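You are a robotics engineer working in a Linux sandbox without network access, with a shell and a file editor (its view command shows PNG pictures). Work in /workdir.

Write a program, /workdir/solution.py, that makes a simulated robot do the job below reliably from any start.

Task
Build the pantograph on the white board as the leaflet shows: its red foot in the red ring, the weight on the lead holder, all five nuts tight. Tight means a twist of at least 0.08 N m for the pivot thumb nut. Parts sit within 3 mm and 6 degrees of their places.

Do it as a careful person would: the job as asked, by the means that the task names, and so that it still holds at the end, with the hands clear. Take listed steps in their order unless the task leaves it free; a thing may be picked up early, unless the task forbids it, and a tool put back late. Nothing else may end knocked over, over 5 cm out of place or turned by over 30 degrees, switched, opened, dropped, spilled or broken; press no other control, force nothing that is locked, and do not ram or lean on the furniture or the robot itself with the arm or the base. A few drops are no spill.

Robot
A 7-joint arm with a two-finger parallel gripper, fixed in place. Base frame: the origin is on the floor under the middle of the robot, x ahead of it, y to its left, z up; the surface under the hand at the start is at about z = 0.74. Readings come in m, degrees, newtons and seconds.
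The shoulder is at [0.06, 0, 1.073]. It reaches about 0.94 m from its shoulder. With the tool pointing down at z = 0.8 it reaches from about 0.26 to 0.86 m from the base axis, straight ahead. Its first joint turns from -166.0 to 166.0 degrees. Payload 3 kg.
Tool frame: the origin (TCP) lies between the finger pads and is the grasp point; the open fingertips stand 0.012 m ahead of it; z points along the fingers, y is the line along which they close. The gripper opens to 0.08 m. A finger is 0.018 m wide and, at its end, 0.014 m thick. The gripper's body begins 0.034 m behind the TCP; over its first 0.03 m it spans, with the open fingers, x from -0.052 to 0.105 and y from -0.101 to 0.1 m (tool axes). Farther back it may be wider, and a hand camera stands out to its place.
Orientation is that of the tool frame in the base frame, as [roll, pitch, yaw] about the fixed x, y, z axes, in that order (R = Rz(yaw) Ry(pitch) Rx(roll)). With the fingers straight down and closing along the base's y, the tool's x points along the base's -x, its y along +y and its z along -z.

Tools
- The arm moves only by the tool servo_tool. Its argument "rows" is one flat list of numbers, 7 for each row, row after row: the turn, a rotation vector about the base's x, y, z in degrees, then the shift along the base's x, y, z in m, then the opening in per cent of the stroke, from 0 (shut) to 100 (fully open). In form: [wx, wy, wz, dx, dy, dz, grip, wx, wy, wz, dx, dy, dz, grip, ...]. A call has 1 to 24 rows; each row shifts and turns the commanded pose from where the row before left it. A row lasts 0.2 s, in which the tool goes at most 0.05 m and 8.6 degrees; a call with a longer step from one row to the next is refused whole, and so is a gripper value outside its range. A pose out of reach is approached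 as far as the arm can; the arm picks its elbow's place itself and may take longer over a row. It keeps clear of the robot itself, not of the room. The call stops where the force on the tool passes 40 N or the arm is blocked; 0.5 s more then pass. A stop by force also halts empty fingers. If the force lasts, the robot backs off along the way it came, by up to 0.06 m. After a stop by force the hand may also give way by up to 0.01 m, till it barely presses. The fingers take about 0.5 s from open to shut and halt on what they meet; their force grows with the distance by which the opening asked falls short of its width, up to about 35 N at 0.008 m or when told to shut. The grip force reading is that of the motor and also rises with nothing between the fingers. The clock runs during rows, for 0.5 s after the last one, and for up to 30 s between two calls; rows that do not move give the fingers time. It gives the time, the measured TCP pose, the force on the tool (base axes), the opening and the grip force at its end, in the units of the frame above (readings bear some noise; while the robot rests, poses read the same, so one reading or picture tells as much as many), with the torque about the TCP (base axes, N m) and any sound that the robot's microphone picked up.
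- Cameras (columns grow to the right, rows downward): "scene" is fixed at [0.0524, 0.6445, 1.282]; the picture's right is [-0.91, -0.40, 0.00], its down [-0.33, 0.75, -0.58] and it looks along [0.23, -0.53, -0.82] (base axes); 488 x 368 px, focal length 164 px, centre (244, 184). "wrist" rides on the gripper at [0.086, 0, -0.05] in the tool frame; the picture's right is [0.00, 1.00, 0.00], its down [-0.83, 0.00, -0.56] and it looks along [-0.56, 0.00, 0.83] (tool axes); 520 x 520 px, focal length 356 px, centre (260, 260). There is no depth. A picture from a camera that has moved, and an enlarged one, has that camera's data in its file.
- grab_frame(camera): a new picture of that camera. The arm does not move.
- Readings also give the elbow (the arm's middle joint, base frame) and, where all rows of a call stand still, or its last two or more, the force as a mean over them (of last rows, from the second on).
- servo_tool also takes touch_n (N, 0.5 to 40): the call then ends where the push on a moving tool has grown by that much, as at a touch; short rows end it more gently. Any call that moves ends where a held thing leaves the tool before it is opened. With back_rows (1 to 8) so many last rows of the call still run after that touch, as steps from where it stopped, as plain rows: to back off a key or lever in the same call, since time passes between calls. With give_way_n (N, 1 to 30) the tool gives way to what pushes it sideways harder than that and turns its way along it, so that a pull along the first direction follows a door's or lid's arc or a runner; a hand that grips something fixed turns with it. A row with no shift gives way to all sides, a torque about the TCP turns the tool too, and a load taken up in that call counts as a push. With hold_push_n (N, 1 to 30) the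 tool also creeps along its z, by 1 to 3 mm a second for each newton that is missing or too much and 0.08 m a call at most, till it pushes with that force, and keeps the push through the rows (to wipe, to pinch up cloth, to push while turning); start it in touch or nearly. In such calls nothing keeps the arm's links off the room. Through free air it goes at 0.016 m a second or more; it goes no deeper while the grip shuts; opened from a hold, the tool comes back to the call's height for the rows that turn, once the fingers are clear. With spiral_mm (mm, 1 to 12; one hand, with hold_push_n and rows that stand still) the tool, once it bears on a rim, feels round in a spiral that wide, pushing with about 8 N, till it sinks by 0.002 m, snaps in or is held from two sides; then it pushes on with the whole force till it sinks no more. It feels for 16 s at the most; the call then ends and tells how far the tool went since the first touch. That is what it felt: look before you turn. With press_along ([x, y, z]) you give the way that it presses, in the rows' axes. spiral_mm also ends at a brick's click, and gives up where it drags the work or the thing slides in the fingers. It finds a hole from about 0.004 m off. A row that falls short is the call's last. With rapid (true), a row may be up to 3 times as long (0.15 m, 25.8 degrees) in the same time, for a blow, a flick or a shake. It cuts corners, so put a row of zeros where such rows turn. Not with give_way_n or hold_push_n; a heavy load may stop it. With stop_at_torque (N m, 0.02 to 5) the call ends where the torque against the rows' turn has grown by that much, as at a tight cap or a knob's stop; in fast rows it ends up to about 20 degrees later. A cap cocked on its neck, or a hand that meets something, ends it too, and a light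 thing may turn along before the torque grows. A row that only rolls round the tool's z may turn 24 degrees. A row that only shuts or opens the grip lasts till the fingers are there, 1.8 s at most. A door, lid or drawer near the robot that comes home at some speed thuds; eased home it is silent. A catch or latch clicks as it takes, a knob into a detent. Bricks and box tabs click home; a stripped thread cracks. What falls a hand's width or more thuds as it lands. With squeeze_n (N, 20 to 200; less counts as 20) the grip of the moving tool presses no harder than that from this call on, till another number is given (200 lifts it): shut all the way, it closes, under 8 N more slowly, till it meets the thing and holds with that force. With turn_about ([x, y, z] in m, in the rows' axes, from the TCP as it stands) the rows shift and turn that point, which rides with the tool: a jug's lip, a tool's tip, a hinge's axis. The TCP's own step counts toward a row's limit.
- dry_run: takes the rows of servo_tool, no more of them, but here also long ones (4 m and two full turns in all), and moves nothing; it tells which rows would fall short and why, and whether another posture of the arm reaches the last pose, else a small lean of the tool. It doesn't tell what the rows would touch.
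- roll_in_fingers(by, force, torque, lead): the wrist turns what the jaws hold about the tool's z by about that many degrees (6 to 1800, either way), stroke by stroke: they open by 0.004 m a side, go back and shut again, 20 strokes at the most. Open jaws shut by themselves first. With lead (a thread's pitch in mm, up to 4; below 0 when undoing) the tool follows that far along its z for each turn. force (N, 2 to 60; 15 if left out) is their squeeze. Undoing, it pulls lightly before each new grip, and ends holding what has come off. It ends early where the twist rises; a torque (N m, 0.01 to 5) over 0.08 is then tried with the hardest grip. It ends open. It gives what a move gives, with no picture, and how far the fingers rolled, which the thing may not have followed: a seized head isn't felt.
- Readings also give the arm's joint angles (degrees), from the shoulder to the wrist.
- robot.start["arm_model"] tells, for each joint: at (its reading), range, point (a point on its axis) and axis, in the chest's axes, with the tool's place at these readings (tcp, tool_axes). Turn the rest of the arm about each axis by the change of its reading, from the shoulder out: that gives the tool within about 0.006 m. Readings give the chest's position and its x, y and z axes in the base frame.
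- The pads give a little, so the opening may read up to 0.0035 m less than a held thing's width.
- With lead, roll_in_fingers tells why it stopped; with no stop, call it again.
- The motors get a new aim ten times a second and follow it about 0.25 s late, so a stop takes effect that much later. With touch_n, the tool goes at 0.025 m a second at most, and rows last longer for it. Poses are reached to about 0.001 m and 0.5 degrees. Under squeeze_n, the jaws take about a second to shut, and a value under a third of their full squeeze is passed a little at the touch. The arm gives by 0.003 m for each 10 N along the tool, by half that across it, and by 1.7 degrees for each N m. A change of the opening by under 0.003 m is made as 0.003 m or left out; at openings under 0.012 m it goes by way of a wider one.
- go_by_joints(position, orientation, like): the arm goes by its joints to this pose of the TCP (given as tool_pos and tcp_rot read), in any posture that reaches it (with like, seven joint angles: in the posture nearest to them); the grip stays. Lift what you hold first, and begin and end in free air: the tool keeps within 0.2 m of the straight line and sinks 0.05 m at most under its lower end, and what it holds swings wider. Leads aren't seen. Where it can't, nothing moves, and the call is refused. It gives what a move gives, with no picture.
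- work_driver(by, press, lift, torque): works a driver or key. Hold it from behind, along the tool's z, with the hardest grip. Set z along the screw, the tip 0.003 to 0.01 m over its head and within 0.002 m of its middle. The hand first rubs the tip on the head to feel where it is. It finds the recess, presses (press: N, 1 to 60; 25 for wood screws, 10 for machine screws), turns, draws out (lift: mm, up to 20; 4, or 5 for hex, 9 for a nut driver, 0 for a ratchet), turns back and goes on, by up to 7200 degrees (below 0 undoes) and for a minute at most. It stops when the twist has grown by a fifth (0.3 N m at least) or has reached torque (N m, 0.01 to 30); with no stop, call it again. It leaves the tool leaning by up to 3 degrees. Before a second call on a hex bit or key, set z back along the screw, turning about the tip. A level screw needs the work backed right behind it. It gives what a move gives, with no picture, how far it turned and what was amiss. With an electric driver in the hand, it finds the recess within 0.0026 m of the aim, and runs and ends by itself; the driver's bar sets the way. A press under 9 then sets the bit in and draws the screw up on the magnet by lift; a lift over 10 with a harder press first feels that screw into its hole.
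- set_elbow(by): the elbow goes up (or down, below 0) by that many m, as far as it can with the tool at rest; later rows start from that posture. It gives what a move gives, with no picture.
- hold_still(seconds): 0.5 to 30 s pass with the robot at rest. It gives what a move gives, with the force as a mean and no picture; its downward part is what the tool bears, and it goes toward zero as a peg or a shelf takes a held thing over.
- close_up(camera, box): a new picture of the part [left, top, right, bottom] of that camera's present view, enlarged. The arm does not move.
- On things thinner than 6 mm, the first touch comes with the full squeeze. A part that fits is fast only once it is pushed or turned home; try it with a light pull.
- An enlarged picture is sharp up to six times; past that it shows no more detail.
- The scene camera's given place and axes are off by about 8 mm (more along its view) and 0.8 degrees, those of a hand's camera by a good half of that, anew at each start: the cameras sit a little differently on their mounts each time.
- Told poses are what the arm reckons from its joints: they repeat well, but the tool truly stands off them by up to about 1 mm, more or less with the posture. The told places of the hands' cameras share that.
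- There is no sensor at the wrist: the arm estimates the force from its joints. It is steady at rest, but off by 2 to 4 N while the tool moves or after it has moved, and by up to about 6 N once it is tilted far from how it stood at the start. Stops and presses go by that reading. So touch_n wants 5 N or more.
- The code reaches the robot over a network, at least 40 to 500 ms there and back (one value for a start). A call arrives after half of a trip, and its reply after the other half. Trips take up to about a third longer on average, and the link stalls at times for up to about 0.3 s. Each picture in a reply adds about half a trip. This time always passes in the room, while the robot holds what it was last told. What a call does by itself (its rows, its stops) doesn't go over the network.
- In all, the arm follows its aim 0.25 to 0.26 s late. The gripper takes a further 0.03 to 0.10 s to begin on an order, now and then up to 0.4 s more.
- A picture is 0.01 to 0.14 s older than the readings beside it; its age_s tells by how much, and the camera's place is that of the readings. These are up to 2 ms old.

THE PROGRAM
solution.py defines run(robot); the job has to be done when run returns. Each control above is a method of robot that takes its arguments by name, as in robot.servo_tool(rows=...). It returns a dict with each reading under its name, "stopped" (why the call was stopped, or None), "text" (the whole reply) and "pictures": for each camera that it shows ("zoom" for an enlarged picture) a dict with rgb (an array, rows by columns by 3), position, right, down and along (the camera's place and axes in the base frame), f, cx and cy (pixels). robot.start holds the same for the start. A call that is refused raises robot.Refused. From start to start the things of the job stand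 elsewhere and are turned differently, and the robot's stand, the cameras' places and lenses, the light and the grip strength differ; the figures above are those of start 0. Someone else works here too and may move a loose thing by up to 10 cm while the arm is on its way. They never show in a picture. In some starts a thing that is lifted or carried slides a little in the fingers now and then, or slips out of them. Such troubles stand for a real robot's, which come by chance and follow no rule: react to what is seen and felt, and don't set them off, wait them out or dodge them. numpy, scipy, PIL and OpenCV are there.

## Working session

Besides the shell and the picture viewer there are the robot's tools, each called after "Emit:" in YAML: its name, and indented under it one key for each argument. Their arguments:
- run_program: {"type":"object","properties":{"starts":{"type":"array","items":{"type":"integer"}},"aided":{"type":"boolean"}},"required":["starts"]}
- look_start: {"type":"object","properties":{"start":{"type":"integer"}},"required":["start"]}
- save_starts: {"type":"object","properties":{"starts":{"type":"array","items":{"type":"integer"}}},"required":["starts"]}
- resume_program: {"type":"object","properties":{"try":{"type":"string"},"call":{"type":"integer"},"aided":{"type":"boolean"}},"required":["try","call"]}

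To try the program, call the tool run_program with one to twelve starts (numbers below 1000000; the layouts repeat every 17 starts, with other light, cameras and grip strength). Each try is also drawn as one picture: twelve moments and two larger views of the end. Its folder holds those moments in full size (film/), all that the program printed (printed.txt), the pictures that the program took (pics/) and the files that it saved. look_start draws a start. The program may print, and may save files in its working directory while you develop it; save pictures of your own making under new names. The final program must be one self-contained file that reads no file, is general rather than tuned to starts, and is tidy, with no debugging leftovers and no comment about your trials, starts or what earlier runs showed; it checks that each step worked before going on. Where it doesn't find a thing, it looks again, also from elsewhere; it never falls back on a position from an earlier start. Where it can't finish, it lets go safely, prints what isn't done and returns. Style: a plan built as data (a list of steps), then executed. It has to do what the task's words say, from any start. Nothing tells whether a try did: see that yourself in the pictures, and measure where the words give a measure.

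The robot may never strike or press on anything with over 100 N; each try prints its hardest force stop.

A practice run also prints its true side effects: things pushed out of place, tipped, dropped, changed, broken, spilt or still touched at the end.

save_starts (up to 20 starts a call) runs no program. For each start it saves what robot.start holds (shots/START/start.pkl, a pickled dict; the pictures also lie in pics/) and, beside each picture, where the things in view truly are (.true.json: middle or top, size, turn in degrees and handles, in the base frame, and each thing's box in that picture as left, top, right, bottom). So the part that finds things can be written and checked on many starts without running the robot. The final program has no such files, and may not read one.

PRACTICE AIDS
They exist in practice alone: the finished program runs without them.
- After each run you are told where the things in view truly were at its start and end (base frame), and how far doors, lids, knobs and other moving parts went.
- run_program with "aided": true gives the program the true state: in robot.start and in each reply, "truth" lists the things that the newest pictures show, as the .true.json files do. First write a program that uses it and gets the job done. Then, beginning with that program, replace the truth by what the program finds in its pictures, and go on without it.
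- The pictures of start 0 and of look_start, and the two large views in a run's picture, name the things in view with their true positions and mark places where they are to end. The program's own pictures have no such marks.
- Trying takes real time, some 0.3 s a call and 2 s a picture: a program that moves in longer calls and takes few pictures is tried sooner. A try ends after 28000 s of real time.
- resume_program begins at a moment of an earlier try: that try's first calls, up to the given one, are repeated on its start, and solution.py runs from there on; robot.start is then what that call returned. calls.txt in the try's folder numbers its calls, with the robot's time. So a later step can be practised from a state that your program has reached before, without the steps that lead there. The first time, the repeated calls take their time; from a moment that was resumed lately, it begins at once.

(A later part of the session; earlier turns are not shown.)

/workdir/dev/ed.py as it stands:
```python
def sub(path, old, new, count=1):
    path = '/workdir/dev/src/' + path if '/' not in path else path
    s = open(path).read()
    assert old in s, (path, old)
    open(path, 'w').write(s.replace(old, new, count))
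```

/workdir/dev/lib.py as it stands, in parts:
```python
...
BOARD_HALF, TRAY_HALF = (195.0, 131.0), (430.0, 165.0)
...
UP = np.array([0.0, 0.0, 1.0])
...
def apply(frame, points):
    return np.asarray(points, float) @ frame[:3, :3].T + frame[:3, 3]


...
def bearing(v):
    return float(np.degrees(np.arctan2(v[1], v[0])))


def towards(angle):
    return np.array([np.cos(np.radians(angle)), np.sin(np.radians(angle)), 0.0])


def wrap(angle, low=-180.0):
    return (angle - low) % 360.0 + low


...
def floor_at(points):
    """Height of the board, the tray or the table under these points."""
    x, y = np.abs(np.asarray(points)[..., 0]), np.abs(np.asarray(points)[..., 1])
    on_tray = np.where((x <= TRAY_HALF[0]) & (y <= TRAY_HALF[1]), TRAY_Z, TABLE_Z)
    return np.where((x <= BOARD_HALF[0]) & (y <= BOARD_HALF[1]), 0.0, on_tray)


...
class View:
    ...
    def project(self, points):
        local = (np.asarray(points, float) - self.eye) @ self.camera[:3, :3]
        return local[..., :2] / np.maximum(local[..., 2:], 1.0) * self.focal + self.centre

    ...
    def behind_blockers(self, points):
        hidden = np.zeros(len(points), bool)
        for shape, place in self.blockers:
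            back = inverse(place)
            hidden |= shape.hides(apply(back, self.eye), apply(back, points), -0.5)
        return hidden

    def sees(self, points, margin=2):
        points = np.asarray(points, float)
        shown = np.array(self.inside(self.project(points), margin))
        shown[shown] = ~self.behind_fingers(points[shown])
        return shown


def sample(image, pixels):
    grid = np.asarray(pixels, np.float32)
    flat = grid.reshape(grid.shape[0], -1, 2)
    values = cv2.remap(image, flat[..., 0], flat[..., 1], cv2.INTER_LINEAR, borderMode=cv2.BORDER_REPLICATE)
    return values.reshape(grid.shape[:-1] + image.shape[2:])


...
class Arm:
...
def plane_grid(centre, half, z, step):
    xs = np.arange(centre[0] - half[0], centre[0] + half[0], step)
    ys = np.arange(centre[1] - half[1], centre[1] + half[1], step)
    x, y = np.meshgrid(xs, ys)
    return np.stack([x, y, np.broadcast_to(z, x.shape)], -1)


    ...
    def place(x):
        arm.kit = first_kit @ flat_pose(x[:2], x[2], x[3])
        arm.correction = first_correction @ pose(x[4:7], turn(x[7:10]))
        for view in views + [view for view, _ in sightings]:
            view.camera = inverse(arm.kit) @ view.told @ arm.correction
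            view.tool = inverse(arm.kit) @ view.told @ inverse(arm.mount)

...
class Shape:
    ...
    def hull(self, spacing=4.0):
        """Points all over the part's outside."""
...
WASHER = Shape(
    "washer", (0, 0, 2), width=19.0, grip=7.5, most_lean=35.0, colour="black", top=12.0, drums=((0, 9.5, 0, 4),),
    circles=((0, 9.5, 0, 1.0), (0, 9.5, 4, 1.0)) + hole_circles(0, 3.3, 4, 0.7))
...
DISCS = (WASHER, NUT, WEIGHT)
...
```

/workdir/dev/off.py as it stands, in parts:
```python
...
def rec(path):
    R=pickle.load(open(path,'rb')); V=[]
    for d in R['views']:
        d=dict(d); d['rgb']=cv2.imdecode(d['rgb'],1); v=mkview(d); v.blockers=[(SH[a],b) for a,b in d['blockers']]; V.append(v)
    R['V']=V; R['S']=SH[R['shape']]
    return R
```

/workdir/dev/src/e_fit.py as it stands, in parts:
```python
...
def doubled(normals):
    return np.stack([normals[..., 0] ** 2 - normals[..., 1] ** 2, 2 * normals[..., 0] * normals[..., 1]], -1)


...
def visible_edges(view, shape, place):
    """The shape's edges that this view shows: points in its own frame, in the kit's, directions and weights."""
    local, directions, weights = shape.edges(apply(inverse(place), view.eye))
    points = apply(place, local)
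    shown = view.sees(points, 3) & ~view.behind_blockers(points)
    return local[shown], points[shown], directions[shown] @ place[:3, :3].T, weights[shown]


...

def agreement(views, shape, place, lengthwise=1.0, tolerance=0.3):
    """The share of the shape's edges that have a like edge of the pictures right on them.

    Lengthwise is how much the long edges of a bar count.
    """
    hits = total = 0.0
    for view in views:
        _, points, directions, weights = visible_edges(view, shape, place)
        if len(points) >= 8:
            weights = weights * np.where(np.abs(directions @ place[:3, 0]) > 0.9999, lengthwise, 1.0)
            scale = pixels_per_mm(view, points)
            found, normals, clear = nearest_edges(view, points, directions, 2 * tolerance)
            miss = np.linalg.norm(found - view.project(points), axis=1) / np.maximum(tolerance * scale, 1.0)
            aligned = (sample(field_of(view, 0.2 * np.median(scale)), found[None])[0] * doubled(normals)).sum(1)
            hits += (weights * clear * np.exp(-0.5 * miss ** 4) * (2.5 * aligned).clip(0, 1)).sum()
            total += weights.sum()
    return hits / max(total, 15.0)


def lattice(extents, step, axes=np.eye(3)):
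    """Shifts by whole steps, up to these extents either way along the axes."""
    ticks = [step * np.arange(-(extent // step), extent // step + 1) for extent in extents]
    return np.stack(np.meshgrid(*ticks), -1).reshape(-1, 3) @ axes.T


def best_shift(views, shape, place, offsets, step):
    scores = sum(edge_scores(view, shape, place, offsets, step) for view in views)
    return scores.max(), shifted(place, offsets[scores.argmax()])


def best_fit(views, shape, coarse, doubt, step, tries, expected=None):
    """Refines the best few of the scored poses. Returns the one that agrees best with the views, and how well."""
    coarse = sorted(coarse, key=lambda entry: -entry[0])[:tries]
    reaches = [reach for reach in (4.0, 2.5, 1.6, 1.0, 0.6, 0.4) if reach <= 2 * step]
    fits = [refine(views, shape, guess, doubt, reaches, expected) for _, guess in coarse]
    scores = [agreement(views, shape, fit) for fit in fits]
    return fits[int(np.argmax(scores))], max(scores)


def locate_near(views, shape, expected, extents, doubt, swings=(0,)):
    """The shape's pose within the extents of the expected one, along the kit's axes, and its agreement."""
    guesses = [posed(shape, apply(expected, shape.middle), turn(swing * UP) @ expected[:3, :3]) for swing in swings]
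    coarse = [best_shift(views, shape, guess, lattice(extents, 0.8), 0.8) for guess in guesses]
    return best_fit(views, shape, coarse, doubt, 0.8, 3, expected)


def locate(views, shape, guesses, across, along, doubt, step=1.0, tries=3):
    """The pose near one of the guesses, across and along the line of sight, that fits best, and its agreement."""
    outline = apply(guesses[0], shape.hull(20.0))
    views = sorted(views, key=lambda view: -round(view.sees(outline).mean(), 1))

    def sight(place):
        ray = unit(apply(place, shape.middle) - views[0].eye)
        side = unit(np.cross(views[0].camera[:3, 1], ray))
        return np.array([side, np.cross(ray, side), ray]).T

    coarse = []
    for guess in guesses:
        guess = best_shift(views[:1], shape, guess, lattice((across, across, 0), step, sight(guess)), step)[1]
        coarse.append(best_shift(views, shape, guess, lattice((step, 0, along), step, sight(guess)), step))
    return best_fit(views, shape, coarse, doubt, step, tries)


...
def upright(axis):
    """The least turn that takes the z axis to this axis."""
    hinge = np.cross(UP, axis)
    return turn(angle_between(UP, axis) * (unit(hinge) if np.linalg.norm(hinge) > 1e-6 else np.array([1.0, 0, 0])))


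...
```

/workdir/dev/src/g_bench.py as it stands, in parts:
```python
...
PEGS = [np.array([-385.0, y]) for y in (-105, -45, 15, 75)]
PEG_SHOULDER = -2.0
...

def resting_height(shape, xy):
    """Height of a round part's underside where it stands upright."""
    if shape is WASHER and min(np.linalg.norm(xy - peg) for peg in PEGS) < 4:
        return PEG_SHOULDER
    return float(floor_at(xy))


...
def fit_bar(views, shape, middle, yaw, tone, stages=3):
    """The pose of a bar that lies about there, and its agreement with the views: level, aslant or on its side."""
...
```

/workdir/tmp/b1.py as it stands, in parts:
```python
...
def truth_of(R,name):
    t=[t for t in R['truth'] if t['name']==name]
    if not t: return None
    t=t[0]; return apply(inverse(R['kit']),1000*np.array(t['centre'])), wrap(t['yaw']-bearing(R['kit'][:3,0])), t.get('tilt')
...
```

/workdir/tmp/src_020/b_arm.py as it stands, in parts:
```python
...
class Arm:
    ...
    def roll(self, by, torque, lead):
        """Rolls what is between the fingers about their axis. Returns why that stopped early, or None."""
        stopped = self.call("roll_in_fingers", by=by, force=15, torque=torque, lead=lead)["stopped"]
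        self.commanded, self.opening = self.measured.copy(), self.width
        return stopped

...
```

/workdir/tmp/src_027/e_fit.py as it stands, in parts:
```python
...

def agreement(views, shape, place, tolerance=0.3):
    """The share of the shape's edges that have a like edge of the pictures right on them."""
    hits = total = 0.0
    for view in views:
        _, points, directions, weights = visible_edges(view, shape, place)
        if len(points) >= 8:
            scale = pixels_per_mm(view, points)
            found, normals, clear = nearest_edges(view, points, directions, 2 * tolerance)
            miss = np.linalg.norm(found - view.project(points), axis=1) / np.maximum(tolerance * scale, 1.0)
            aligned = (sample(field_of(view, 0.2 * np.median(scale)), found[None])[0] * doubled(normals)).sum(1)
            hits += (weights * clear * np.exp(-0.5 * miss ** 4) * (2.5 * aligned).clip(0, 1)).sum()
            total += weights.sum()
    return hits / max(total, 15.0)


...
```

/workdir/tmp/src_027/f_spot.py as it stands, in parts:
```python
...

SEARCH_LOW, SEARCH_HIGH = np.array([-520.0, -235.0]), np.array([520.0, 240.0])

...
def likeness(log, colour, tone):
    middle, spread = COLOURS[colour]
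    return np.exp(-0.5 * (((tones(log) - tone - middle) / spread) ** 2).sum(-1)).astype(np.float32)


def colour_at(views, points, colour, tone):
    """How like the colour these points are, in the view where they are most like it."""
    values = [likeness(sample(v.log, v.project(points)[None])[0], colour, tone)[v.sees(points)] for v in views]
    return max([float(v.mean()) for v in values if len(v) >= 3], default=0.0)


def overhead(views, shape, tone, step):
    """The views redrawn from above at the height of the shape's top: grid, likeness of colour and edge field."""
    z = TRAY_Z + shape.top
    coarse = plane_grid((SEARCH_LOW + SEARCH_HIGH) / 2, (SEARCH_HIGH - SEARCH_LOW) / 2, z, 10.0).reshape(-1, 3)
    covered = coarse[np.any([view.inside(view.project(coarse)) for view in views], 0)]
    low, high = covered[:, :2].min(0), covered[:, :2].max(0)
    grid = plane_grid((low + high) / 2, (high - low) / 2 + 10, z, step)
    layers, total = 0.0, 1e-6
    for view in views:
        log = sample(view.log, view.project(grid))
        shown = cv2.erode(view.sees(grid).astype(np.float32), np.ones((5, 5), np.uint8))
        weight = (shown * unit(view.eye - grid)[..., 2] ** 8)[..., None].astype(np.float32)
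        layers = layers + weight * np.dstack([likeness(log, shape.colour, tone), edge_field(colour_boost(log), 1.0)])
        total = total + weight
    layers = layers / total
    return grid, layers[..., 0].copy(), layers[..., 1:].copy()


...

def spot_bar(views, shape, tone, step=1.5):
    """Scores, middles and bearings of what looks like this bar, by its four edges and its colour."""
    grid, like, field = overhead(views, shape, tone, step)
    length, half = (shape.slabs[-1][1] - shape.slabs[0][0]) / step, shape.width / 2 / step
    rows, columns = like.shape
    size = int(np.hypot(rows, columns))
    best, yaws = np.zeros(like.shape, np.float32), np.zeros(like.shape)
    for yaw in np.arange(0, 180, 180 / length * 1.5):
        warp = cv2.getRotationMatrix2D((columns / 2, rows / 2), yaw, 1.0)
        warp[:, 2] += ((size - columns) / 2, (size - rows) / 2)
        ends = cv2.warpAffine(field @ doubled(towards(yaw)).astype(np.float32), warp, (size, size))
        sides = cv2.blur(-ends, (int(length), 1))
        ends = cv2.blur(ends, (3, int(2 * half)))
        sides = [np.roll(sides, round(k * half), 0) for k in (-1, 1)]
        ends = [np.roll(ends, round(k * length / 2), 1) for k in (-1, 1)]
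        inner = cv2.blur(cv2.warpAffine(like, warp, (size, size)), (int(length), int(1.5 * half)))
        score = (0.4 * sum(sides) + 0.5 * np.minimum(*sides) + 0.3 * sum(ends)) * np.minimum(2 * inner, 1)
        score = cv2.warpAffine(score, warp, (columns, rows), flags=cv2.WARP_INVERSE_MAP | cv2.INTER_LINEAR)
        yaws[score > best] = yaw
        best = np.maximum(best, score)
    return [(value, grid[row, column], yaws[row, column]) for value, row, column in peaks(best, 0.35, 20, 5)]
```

```bash
cd /workdir; PYTHONPATH=dev python3 - <<'EOF'
from ed import sub
sub('e_fit.py','''def agreement(views, shape, place, lengthwise=1.0, tolerance=0.3):
    """The share of the shape's edges that have a like edge of the pictures right on them.

    Lengthwise is how much the long edges of a bar count.
    """
    hits = total = 0.0
    for view in views:
        _, points, directions, weights = visible_edges(view, shape, place)
        if len(points) >= 8:
            weights = weights * np.where(np.abs(directions @ place[:3, 0]) > 0.9999, lengthwise, 1.0)
''','''def agreement(views, shape, place, tolerance=0.3):
    """The share of the shape's edges that have a like edge of the pictures right on them."""
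    hits = total = 0.0
    for view in views:
        _, points, directions, weights = visible_edges(view, shape, place)
        if len(points) >= 8:
''')
sub('e_fit.py','''def best_fit(views, shape, coarse, doubt, step, tries, expected=None):''','''def best_fit(views, shape, coarse, doubt, step, tries, expected=None, judge=agreement):''')
sub('e_fit.py','''    scores = [agreement(views, shape, fit) for fit in fits]''','''    scores = [judge(views, shape, fit) for fit in fits]''')
sub('e_fit.py','''def locate_near(views, shape, expected, extents, doubt, swings=(0,)):''','''def locate_near(views, shape, expected, extents, doubt, swings=(0,)):''')
sub('e_fit.py','''def locate(views, shape, guesses, across, along, doubt, step=1.0, tries=3):''','''def locate(views, shape, guesses, across, along, doubt, step=1.0, tries=3, judge=agreement):''')
sub('e_fit.py','''        coarse.append(best_shift(views, shape, guess, lattice((step, 0, along), step, sight(guess)), step))
    return best_fit(views, shape, coarse, doubt, step, tries)''','''        coarse.append(best_shift(views, shape, guess, lattice((step, 0, along), step, sight(guess)), step))
    return best_fit(views, shape, coarse, doubt, step, tries, judge=judge)''')

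# ---- spotting
sub('f_spot.py','np.array([-520.0, -235.0]), np.array([520.0, 240.0])','np.array([-540.0, -215.0]), np.array([540.0, 230.0])')
sub('f_spot.py','''    values = [likeness(sample(v.log, v.project(points)[None])[0], colour, tone)[v.sees(points)] for v in views]
''','''    values = [likeness(sample(v.log, v.project(points)[None])[0], colour, tone)[v.sees(points) & ~v.behind_blockers(points)]
              for v in views]
''')
sub('f_spot.py','''    grid = plane_grid((low + high) / 2, (high - low) / 2 + 10, z, step)
''','''    grid = plane_grid((low + high) / 2, (high - low) / 2 + 10, z, step)
    if shape in DISCS:
        grid[..., 2] = resting_height(shape, grid[..., :2], 25) + shape.hull()[:, 2].max()
''')
sub('f_spot.py','''def spot_bar(views, shape, tone, step=1.5):
    """Scores, middles and bearings of what looks like this bar, by its four edges and its colour."""
    grid, like, field = overhead(views, shape, tone, step)
    length, half = (shape.slabs[-1][1] - shape.slabs[0][0]) / step, shape.width / 2 / step
''','''def on_kerb(grid, yaw):
    """Where a strip of this bearing would be a margin of the tray or an edge of the board."""
    x, y = np.abs(grid[..., 0]), np.abs(grid[..., 1])
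    lengthwise, crosswise = (abs(wrap(2 * (yaw - angle))) < 7 for angle in (0, 90))
    return (lengthwise & (y > BOARD_HALF[1] - 9)) | (crosswise & ((abs(x - BOARD_HALF[0]) < 10) | (x > TRAY_HALF[0] - 10)))


def spot_bar(views, shape, tone, step=1.5):
    """Scores, middles and bearings of what looks like this bar, flat or on edge, by its four edges and its colour."""
    grid, like, field = overhead(views, shape, tone, step)
    length = (shape.slabs[-1][1] - shape.slabs[0][0]) / step
''')
sub('f_spot.py','''        ends = cv2.warpAffine(field @ doubled(towards(yaw)).astype(np.float32), warp, (size, size))
        sides = cv2.blur(-ends, (int(length), 1))
        ends = cv2.blur(ends, (3, int(2 * half)))
        sides = [np.roll(sides, round(k * half), 0) for k in (-1, 1)]
        ends = [np.roll(ends, round(k * length / 2), 1) for k in (-1, 1)]
        inner = cv2.blur(cv2.warpAffine(like, warp, (size, size)), (int(length), int(1.5 * half)))
        score = (0.4 * sum(sides) + 0.5 * np.minimum(*sides) + 0.3 * sum(ends)) * np.minimum(2 * inner, 1)
        score = cv2.warpAffine(score, warp, (columns, rows), flags=cv2.WARP_INVERSE_MAP | cv2.INTER_LINEAR)
''','''        across = cv2.warpAffine(field @ doubled(towards(yaw)).astype(np.float32), warp, (size, size))
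        along = cv2.blur(-across, (int(length), 1))
        colour = cv2.blur(cv2.warpAffine(like, warp, (size, size)), (int(length), 1))
        score = 0.0
        for width, weight in ((shape.width, 1.0), (15.0, 0.85), (9.0, 0.85)):
            half = width / 2 / step
            sides = [np.roll(along, round(k * half), 0) for k in (-1, 1)]
            ends = sum(np.roll(cv2.blur(across, (3, int(2 * half))), round(k * length / 2), 1) for k in (-1, 1))
            inner = np.minimum(2 * cv2.blur(colour, (1, int(1.5 * half))), 1)
            score = np.maximum(score, weight * inner * (0.4 * sum(sides) + 0.5 * np.minimum(*sides) + 0.3 * ends))
        score = cv2.warpAffine(score, warp, (columns, rows), flags=cv2.WARP_INVERSE_MAP | cv2.INTER_LINEAR)
        score[on_kerb(grid, yaw)] *= 0.5
''')
sub('g_bench.py','''def resting_height(shape, xy):
    """Height of a round part's underside where it stands upright."""
    if shape is WASHER and min(np.linalg.norm(xy - peg) for peg in PEGS) < 4:
        return PEG_SHOULDER
    return float(floor_at(xy))
''','''def resting_height(shape, xy, margin=4):
    """Height of a round part's underside where it stands upright."""
    on_peg = np.min([np.linalg.norm(xy - peg, axis=-1) for peg in PEGS], 0) < margin
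    return np.where(on_peg & (shape is WASHER), PEG_SHOULDER, floor_at(xy))
''')
EOF
python3 dev/build.py --lib; cat > tmp/b3.py <<'EOF'
import sys,glob; sys.path.insert(0,'tmp')
from b1 import *
for path in ('027_start51/r004','027_start51/r005','027_start51/r006','027_start51/r007','027_start51/r009','027_start54/r004','027_start54/r005','027_start54/r006'):
    R=rec(f'runs/{path}.pkl'); S=R['S']; V=R['V']; c,yaw,tilt=truth_of(R,S.name); print(path,c,round(yaw),tilt)
    for v in V:
        t=time.time(); sp=spot_bar([v],S,R['tone'])
        print('  spots',[(round(s,2),*m[:2].round().astype(int).tolist(),round(y)) for s,m,y in sp],round(time.time()-t,1))
        if sp and np.linalg.norm((sp[0][1]-c)[:2])<40:
            t=time.time(); p,f=fit_bar(V,S,sp[0][1]-3.5*UP,sp[0][2],R['tone']); print('     fit',round(f,2),apply(p,(120,0,7.5))-c,round(bearing(p[:3,0])),p[:3,2],round(time.time()-t,1))
EOF
python3 tmp/b3.py
```

```text
027_start51/r004 [-115.72   22.2    11.22] 50 90
  spots [(0.89, -106, 39, 49), (0.78, -138, 2, 51), (0.72, -158, 146, 176), (0.7, -202, 0, 83), (0.65, -85, 63, 49)] 1.1
     fit 0.67 [-0.4  -0.95 -0.43] 50 [ 0.76 -0.64 -0.  ] 4.7
  spots [(1.11, -125, 22, 51), (0.83, -104, 46, 49), (0.82, -161, 138, 176), (0.71, -144, -2, 51), (0.65, -84, 70, 49)] 0.7
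     fit 0.66 [-0.47 -0.93 -0.64] 50 [ 0.77 -0.64 -0.  ] 4.8
027_start51/r005 [-115.72   22.2    11.22] 50 90
  spots [(1.06, -109, 24, 51), (0.76, -72, 148, 5), (0.73, -136, 146, 5), (0.73, -24, 152, 176), (0.65, -94, 51, 51)] 0.7
     fit 0.8 [  1.59 -16.52 -14.37] -130 [-0. -0.  1.] 0.8
  spots [(0.78, -100, 34, 51), (0.77, -85, 60, 48), (0.74, -60, 80, 49), (0.72, -166, 146, 176), (0.69, -26, 143, 176)] 0.6
     fit 0.8 [ 25.38  10.28 -22.8 ] -129 [-0.76  0.61  0.23] 3.9
027_start51/r006 [-115.72   22.2    11.22] 50 90
  spots [(0.9, -108, 38, 49), (0.76, -132, 12, 51), (0.68, -150, -14, 49), (0.67, 5, 144, 176), (0.66, 59, 142, 176)] 0.8
     fit 0.67 [-0.03 -0.83 -0.46] 50 [ 0.77 -0.64 -0.02] 4.5
  spots [(0.8, -112, 37, 49), (0.74, -78, 76, 49), (0.74, -120, 145, 176), (0.72, -173, 145, 176), (0.69, -78, 146, 8)] 0.6
     fit 0.49 [ -2.56  -2.87 -19.58] 50 [ 0.77 -0.64 -0.01] 4.7
027_start51/r007 [-115.72   22.2    11.22] 50 90
  spots [(0.94, -110, 23, 51), (0.77, -77, 149, 5), (0.75, -136, 146, 5), (0.75, -30, 152, 176), (0.72, -206, 35, 90)] 0.8
     fit 0.74 [ 0.04 -1.06 -0.92] 50 [ 0.77 -0.64 -0.01] 4.6
  spots [(0.81, -82, 55, 49), (0.76, -168, 136, 176), (0.75, -68, 82, 49), (0.74, -28, 144, 176), (0.73, -102, 32, 51)] 0.6
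027_start51/r009 [-115.72   22.2    11.22] 50 90
  spots [(1.01, -130, 15, 53), (0.81, -106, 40, 49), (0.8, -270, -70, 113), (0.7, -114, -141, 176), (0.69, -78, -142, 176)] 0.9
     fit 0.25 [-10.55   3.59 -12.22] 53 [0.05 0.06 1.  ] 5.2
  spots [(1.1, -125, 22, 51), (0.85, -106, 46, 49), (0.8, -146, -1, 49), (0.74, -86, 70, 49), (0.74, -161, 138, 176)] 0.8
     fit 0.43 [ -5.63  -4.66 -13.62] -130 [ 0.76 -0.64 -0.11] 5.2
027_start54/r004 [-85.6  -54.88  11.19] -32 90
  spots [(1.04, -96, -52, 150), (0.82, -54, -80, 148), (0.67, -8, 142, 176), (0.61, -148, -140, 175), (0.61, -98, 144, 176)] 0.7
     fit 0.52 [-0.72 -0.48 -6.87] -31 [0.52 0.85 0.01] 4.9
  spots [(1.06, -103, -49, 147), (0.82, -76, -64, 153), (0.68, -64, -151, 175), (0.67, -211, 16, 148), (0.66, -175, -2, 142)] 0.9
     fit 0.75 [-0.26  0.19  0.11] -32 [ 0.53  0.85 -0.01] 4.9
027_start54/r005 [-85.6  -54.88  11.19] -32 90
  spots [(0.77, 90, 148, 176), (0.72, -96, -58, 147), (0.71, -124, 154, 176), (0.69, -133, -35, 148), (0.66, 134, 158, 5)] 0.6
  spots [(0.96, -51, 144, 176), (0.69, -92, 146, 176), (0.64, 60, 141, 176), (0.59, 92, 141, 176), (0.58, -130, 146, 176)] 0.4
027_start54/r006 [-85.6  -54.88  11.19] -32 90
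  spots [(0.8, -212, 154, 176), (0.78, -96, -53, 148), (0.77, 0, 148, 176), (0.74, 46, 146, 176), (0.66, -137, -28, 148)] 0.7
  spots [(0.76, -57, 144, 176), (0.74, -106, 144, 176), (0.7, -150, 146, 176), (0.61, -27, 142, 176), (0.61, -182, 146, 176)] 1.0
```

```bash
cd /workdir && wc -l dev/src/*.py && cat dev/src/a_head.py dev/src/b_arm.py
```

```text
   128 dev/src/a_head.py
   253 dev/src/b_arm.py
   221 dev/src/c_board.py
   169 dev/src/d_shapes.py
   203 dev/src/e_fit.py
   123 dev/src/f_spot.py
   251 dev/src/g_bench.py
   138 dev/src/h_plan.py
   529 dev/src/i_work.py
   117 dev/src/j_run.py
  2132 total
"""Builds the pantograph kit on its drawing board, in the order of the leaflet.

Lengths are in mm and angles in degrees. Poses are 4 x 4 matrices in the kit frame: its origin is the
middle of the white board's top, x runs from the post to the lead and y towards the leaflet.
"""
from collections import Counter
from contextlib import suppress
from dataclasses import dataclass
from functools import cached_property, lru_cache

import cv2
import numpy as np
from scipy.optimize import least_squares
from scipy.spatial.transform import Rotation

# ---------------------------------------------------------------------------------------------
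# The kit
# ---------------------------------------------------------------------------------------------

TRAY_Z, TABLE_Z, WALL_X = -10.0, -19.0, -590.0
BOARD_HALF, TRAY_HALF = (195.0, 131.0), (430.0, 165.0)
TABLE_IN_BASE = 740.0
PITCH = 120.0
POST, RING, LEAD = np.array([-155.0, -75.0]), np.array([0.0, -75.0]), np.array([155.0, -75.0])
APEX = RING + [0.0, np.sqrt((2 * PITCH) ** 2 - 155.0 ** 2)]
LEFT, RIGHT = (POST + APEX) / 2, (APEX + LEAD) / 2
OUTLINE_HALF = 14.0
UP = np.array([0.0, 0.0, 1.0])


class Trouble(Exception):
    """A step did not work out."""


class BadHold(Trouble):
    """The part in the fingers has to be put down and taken anew."""


class Disturbed(Trouble):
    """What was built before is no longer as it should be."""


# ---------------------------------------------------------------------------------------------
# Geometry
# ---------------------------------------------------------------------------------------------

def unit(v):
    v = np.asarray(v, float)
    return v / (np.linalg.norm(v, axis=-1, keepdims=True) + 1e-12)


def turn(vector):
    return Rotation.from_rotvec(np.asarray(vector, float), degrees=True).as_matrix()


def turn_of(matrix):
    return Rotation.from_matrix(matrix).as_rotvec(degrees=True)


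def pose(position=(0, 0, 0), rotation=None):
    out = np.eye(4)
    out[:3, 3] = position
    if rotation is not None:
        out[:3, :3] = rotation
    return out


def flat_pose(xy, z, yaw=0.0):
    return pose([xy[0], xy[1], z], turn([0, 0, yaw]))


def inverse(frame):
    return pose(-frame[:3, :3].T @ frame[:3, 3], frame[:3, :3].T)


def apply(frame, points):
    return np.asarray(points, float) @ frame[:3, :3].T + frame[:3, 3]


def shifted(frame, offset):
    return pose(frame[:3, 3] + offset, frame[:3, :3])


def raised(frame, height):
    return shifted(frame, height * UP)


def nudged(frame, change):
    """The frame shifted, and turned about its own origin."""
    return pose(frame[:3, 3] + change[:3, 3], change[:3, :3] @ frame[:3, :3])


def gap(start, end):
    return end[:3, 3] - start[:3, 3], turn_of(end[:3, :3] @ start[:3, :3].T)


def bearing(v):
    return float(np.degrees(np.arctan2(v[1], v[0])))


def towards(angle):
    return np.array([np.cos(np.radians(angle)), np.sin(np.radians(angle)), 0.0])


def wrap(angle, low=-180.0):
    return (angle - low) % 360.0 + low


def angle_between(a, b):
    return float(np.degrees(np.arccos(np.clip(unit(a) @ unit(b), -1, 1))))


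def hand_rotation(heading, lean=0.0):
    """Fingers down, camera looking towards heading; a positive lean lifts the camera's side."""
    return turn([0, 0, heading]) @ turn([0, lean, 0]) @ np.diag([-1.0, 1.0, -1.0])


def heading_of(frame):
    return bearing(frame[:3, 1]) - 90.0


def floor_at(points):
    """Height of the board, the tray or the table under these points."""
    x, y = np.abs(np.asarray(points)[..., 0]), np.abs(np.asarray(points)[..., 1])
    on_tray = np.where((x <= TRAY_HALF[0]) & (y <= TRAY_HALF[1]), TRAY_Z, TABLE_Z)
    return np.where((x <= BOARD_HALF[0]) & (y <= BOARD_HALF[1]), 0.0, on_tray)


# ---------------------------------------------------------------------------------------------
# The arm and its camera
# ---------------------------------------------------------------------------------------------

def camera_pose(picture):
    axes = np.array([picture["right"], picture["down"], picture["along"]]).T
    return pose(1000 * np.array(picture["position"]), Rotation.from_matrix(axes).as_matrix())


def tool_pose(reply):
    rotation = Rotation.from_euler("xyz", reply["tcp_rot"], degrees=True).as_matrix()
    return pose(1000 * np.array(reply["tool_pos"]), rotation)


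class View:
    """A picture, with the poses of the camera and the tool that took it."""

    def __init__(self, picture, camera, tool):
        self.rgb = np.asarray(picture["rgb"])
        self.focal = picture["f"]
        self.centre = np.array([picture["cx"], picture["cy"]]) - 0.5
        self.told = camera_pose(picture)
        self.camera, self.tool = camera, tool
        self.opening = 80.0
        self.blockers, self.fields, self.smoothed = [], {}, {}

    @cached_property
    def log(self):
        return np.log(self.rgb.astype(np.float32) + 12.0)

    def smooth(self, blur):
        blur = round(float(blur) * 2) / 2
        if blur not in self.smoothed:
            self.smoothed[blur] = cv2.GaussianBlur(colour_boost(self.log), (0, 0), blur)
        return self.smoothed[blur]

    @property
    def eye(self):
        return self.camera[:3, 3]

    def project(self, points):
        local = (np.asarray(points, float) - self.eye) @ self.camera[:3, :3]
        return local[..., :2] / np.maximum(local[..., 2:], 1.0) * self.focal + self.centre

    def inside(self, pixels, margin=2):
        size = np.array(self.rgb.shape[1::-1])
        return ((pixels >= margin) & (pixels <= size - 1 - margin)).all(-1)

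    def behind_fingers(self, points):
        """Whether a finger lies on the line of sight to each point."""
        back = inverse(self.tool)
        eye, rays = apply(back, self.eye), apply(back, points)
        rays = rays - eye + 1e-9
        half, hidden = self.opening / 2, False
        for side in (-1, 1):
            for inner, outer, wide, top, tip in FINGER_BOXES:
                a = (np.array([-wide - 1, side * (half + inner - 0.5), top]) - eye) / rays
                b = (np.array([wide + 1, side * (half + outer + 2), tip + 1]) - eye) / rays
                enter, leave = np.minimum(a, b).max(-1), np.maximum(a, b).min(-1)
                hidden = hidden | ((enter < leave) & (enter < 1))
        return hidden

    def behind_blockers(self, points):
        hidden = np.zeros(len(points), bool)
        for shape, place in self.blockers:
            back = inverse(place)
            hidden |= shape.hides(apply(back, self.eye), apply(back, points), -0.5)
        return hidden

    def sees(self, points, margin=2):
        points = np.asarray(points, float)
        shown = np.array(self.inside(self.project(points), margin))
        shown[shown] = ~self.behind_fingers(points[shown])
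        return shown


def sample(image, pixels):
    grid = np.asarray(pixels, np.float32)
    flat = grid.reshape(grid.shape[0], -1, 2)
    values = cv2.remap(image, flat[..., 0], flat[..., 1], cv2.INTER_LINEAR, borderMode=cv2.BORDER_REPLICATE)
    return values.reshape(grid.shape[:-1] + image.shape[2:])


# A finger as boxes: inner and outer face from the pad, half width, upper and lower end along the tool's z.
FINGER_BOXES = [(0.0, 14.0, 9.0, -10.0, 12.0), (5.0, 27.0, 11.0, -40.0, -6.0)]
FINGERTIP = 12.0
SHOULDER = np.array([60.0, 0.0, 1073.0])
FLANGE = np.array([0.0, 0.0, -210.0])
WRIST_RANGE = (270.0, 704.0)


class Arm:
    """Moves the tool in the kit frame and takes pictures with the hand camera."""

    def __init__(self, robot):
        self.robot = robot
        self.reply = robot.start
        self.measured = tool_pose(robot.start)
        self.bias = np.eye(4)
        self.commanded = self.measured.copy()
        self.opening = 1000 * robot.start["gripper_width"]
        picture = robot.start["pictures"]["wrist"]
        self.mount = inverse(self.measured) @ camera_pose(picture)
        self.lens = picture
        self.correction = np.eye(4)
        self.kit = pose([0, 0, TABLE_IN_BASE - TABLE_Z])

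    @property
    def tool(self):
        return inverse(self.kit) @ self.measured

    @property
    def aim(self):
        return inverse(self.kit) @ self.commanded

    @property
    def width(self):
        return 1000 * self.reply["gripper_width"]

    @property
    def camera_in_tool(self):
        return self.mount @ self.correction

    def outward(self, point):
        """The heading that points from the shoulder to this point."""
        return bearing(np.asarray(point)[:2] - apply(inverse(self.kit), SHOULDER)[:2])

    def wrist_turn(self, tool):
        """How far the hand is turned from pointing outward, within the range of the last joint."""
        return wrap(heading_of(tool) - self.outward(apply(tool, FLANGE)), -135.0)

    def reaches(self, tool, slack=0.0):
        along, flange = tool[:3, 2], apply(tool, FLANGE) - apply(inverse(self.kit), SHOULDER)
        wrist = np.linalg.norm(flange - 88 * unit(flange - (flange @ along) * along))
        return WRIST_RANGE[0] - slack < wrist < WRIST_RANGE[1] + slack

    def call(self, control, **arguments):
        self.reply = getattr(self.robot, control)(**arguments)
        self.measured = nudged(tool_pose(self.reply), self.bias)
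        trace(control, arguments, self.reply)  #DBG
        return self.reply

    def between(self, start, end, step, step_turn=8.0):
        """Poses from start to end, turning the way that the wrist's range allows."""
        wound = -self.reply["joint angles"][6]
        change = self.wrist_turn(end) - wound - wrap(self.wrist_turn(start) - wound)
        sweep = (wrap(self.outward(apply(end, FLANGE)) - self.outward(apply(start, FLANGE)))
                 + (wrap(change) if abs(wrap(change)) < 20 else change))
        rest = turn_of(turn([0, 0, -sweep]) @ end[:3, :3] @ start[:3, :3].T)
        shift = end[:3, 3] - start[:3, 3]
        count = int(max(1, np.ceil(np.linalg.norm(shift) / step),
                        np.ceil((abs(sweep) + np.linalg.norm(rest)) / step_turn)))
        return [pose(start[:3, 3] + s * shift, turn([0, 0, s * sweep]) @ turn(s * rest) @ start[:3, :3])
                for s in np.arange(1, count + 1) / count]

    def follow(self, poses, **options):
        """Runs through the poses, a row each. Returns why the robot stopped, or None."""
        for first in range(0, len(poses), 24):
            rows, way = [], [self.commanded] + [self.kit @ target for target in poses[first:first + 24]]
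            for shift, twist in map(gap, way, way[1:]):
                rows += [*twist, *shift / 1000, min(100.0, self.opening / 0.8)]
            stopped = self.call("servo_tool", rows=[float(v) for v in rows], **options)["stopped"]
            self.commanded = self.measured.copy() if stopped else way[-1]
            if stopped:
                return stopped
        self.settle(0.3)
        return None

    def settle(self, share):
        """Draws the reckoned command towards the measured pose, which scatters about the true command."""
        shift, twist = gap(self.commanded, self.measured)
        if np.linalg.norm(shift) > 4 or np.linalg.norm(twist) > 2:
            share = 1.0
        self.commanded = nudged(self.commanded, pose(share * shift, turn(share * twist)))

    def move(self, *targets, step=40.0, **options):
        poses, start = [], self.aim
        for target in targets:
            poses += self.between(start, target, step)
            start = target
        return self.follow(poses, **options)

    def grip(self, opening, **options):
        self.opening = opening
        self.follow([self.aim], **options)

    def wind(self, to, opening, push=0.0, step=22.0, **options):
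        """Sets the fingers, sinks by the push and rolls about the vertical to this turn of the wrist."""
        start, self.opening = self.aim, opening
        sweep = to - self.wrist_turn(start)
        return self.follow([start] + [nudged(start, pose(-push * UP, turn(angle * UP)))
                                      for angle in np.linspace(0, sweep, int(abs(sweep) / step) + 2)], **options)

    def unscrew(self, pitch):
        self.call("roll_in_fingers", by=-1800, force=15, torque=0.3, lead=-pitch)
        self.commanded, self.opening = self.measured.copy(), self.width

    @property
    def swivel(self):
        """How far the upper arm is rolled out of its usual posture."""
        return abs(self.reply["joint angles"][2])

    def lift_elbow(self):
        if self.swivel > 30:
            self.call("set_elbow", by=0.2)
            self.settle(0.3)

    def untwist(self):
        """Goes by the joints to the usual posture for the tool's present pose."""
        position = self.reply["tool_pos"]
        like = [bearing(1000 * np.array(position) - SHOULDER), 20, 0, 110, 0, 60, self.reply["joint angles"][6]]
        with suppress(self.robot.Refused):
            self.call("go_by_joints", position=position, orientation=self.reply["tcp_rot"], like=like)
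            self.settle(1.0)

    def foresee(self, tool):
        """A stand-in view that tells what the camera would have in sight with the tool there."""
        view = View(self.lens, tool @ self.camera_in_tool, tool)
        view.opening = self.width
        return view

    def view_of(self, picture):
        """The picture as a view. Its camera data tell the tool's pose best, so the readings are tied to them."""
        tool = camera_pose(picture) @ inverse(self.mount)
        shift, twist = gap(self.measured, tool)
        change = pose(shift, turn(twist))
        self.bias, self.commanded, self.measured = nudged(self.bias, change), nudged(self.commanded, change), tool
        told = inverse(self.kit) @ camera_pose(picture)
        view = View(picture, told @ self.correction, told @ inverse(self.mount))
        view.opening = self.width
        return view

    def photo(self, points=None, border=0.0):
        """A picture of the whole view, or one enlarged on these points and a border round them."""
        if points is not None:
            whole, points = self.foresee(self.tool), np.atleast_2d(points)
            pixels = whole.project(points)
            grow = border * whole.focal / ((points - whole.eye) @ whole.camera[:3, 2]).clip(30)[:, None]
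            size = whole.rgb.shape[0]
            low, high = (pixels - 1.2 * grow).min(0).clip(0, size), (pixels + 1.2 * grow).max(0).clip(0, size)
            side = int(max(size / 6 + 1, (high - low).max()))
            if side < 0.9 * size:
                left, top = (int(v) for v in ((low + high - side) / 2).clip(0, size - side))
                reply = self.robot.close_up(camera="wrist", box=[left, top, left + side, top + side])
                return self.view_of(reply["pictures"]["zoom"])
        return self.view_of(self.robot.grab_frame(camera="wrist")["pictures"]["wrist"])

    def looking(self, point, distance, heading, lean):
        """The tool pose whose camera has the point in mid-picture."""
        rotation = hand_rotation(heading, lean)
        return pose(np.asarray(point) - rotation @ apply(self.camera_in_tool, (0, 0, distance)), rotation)
```

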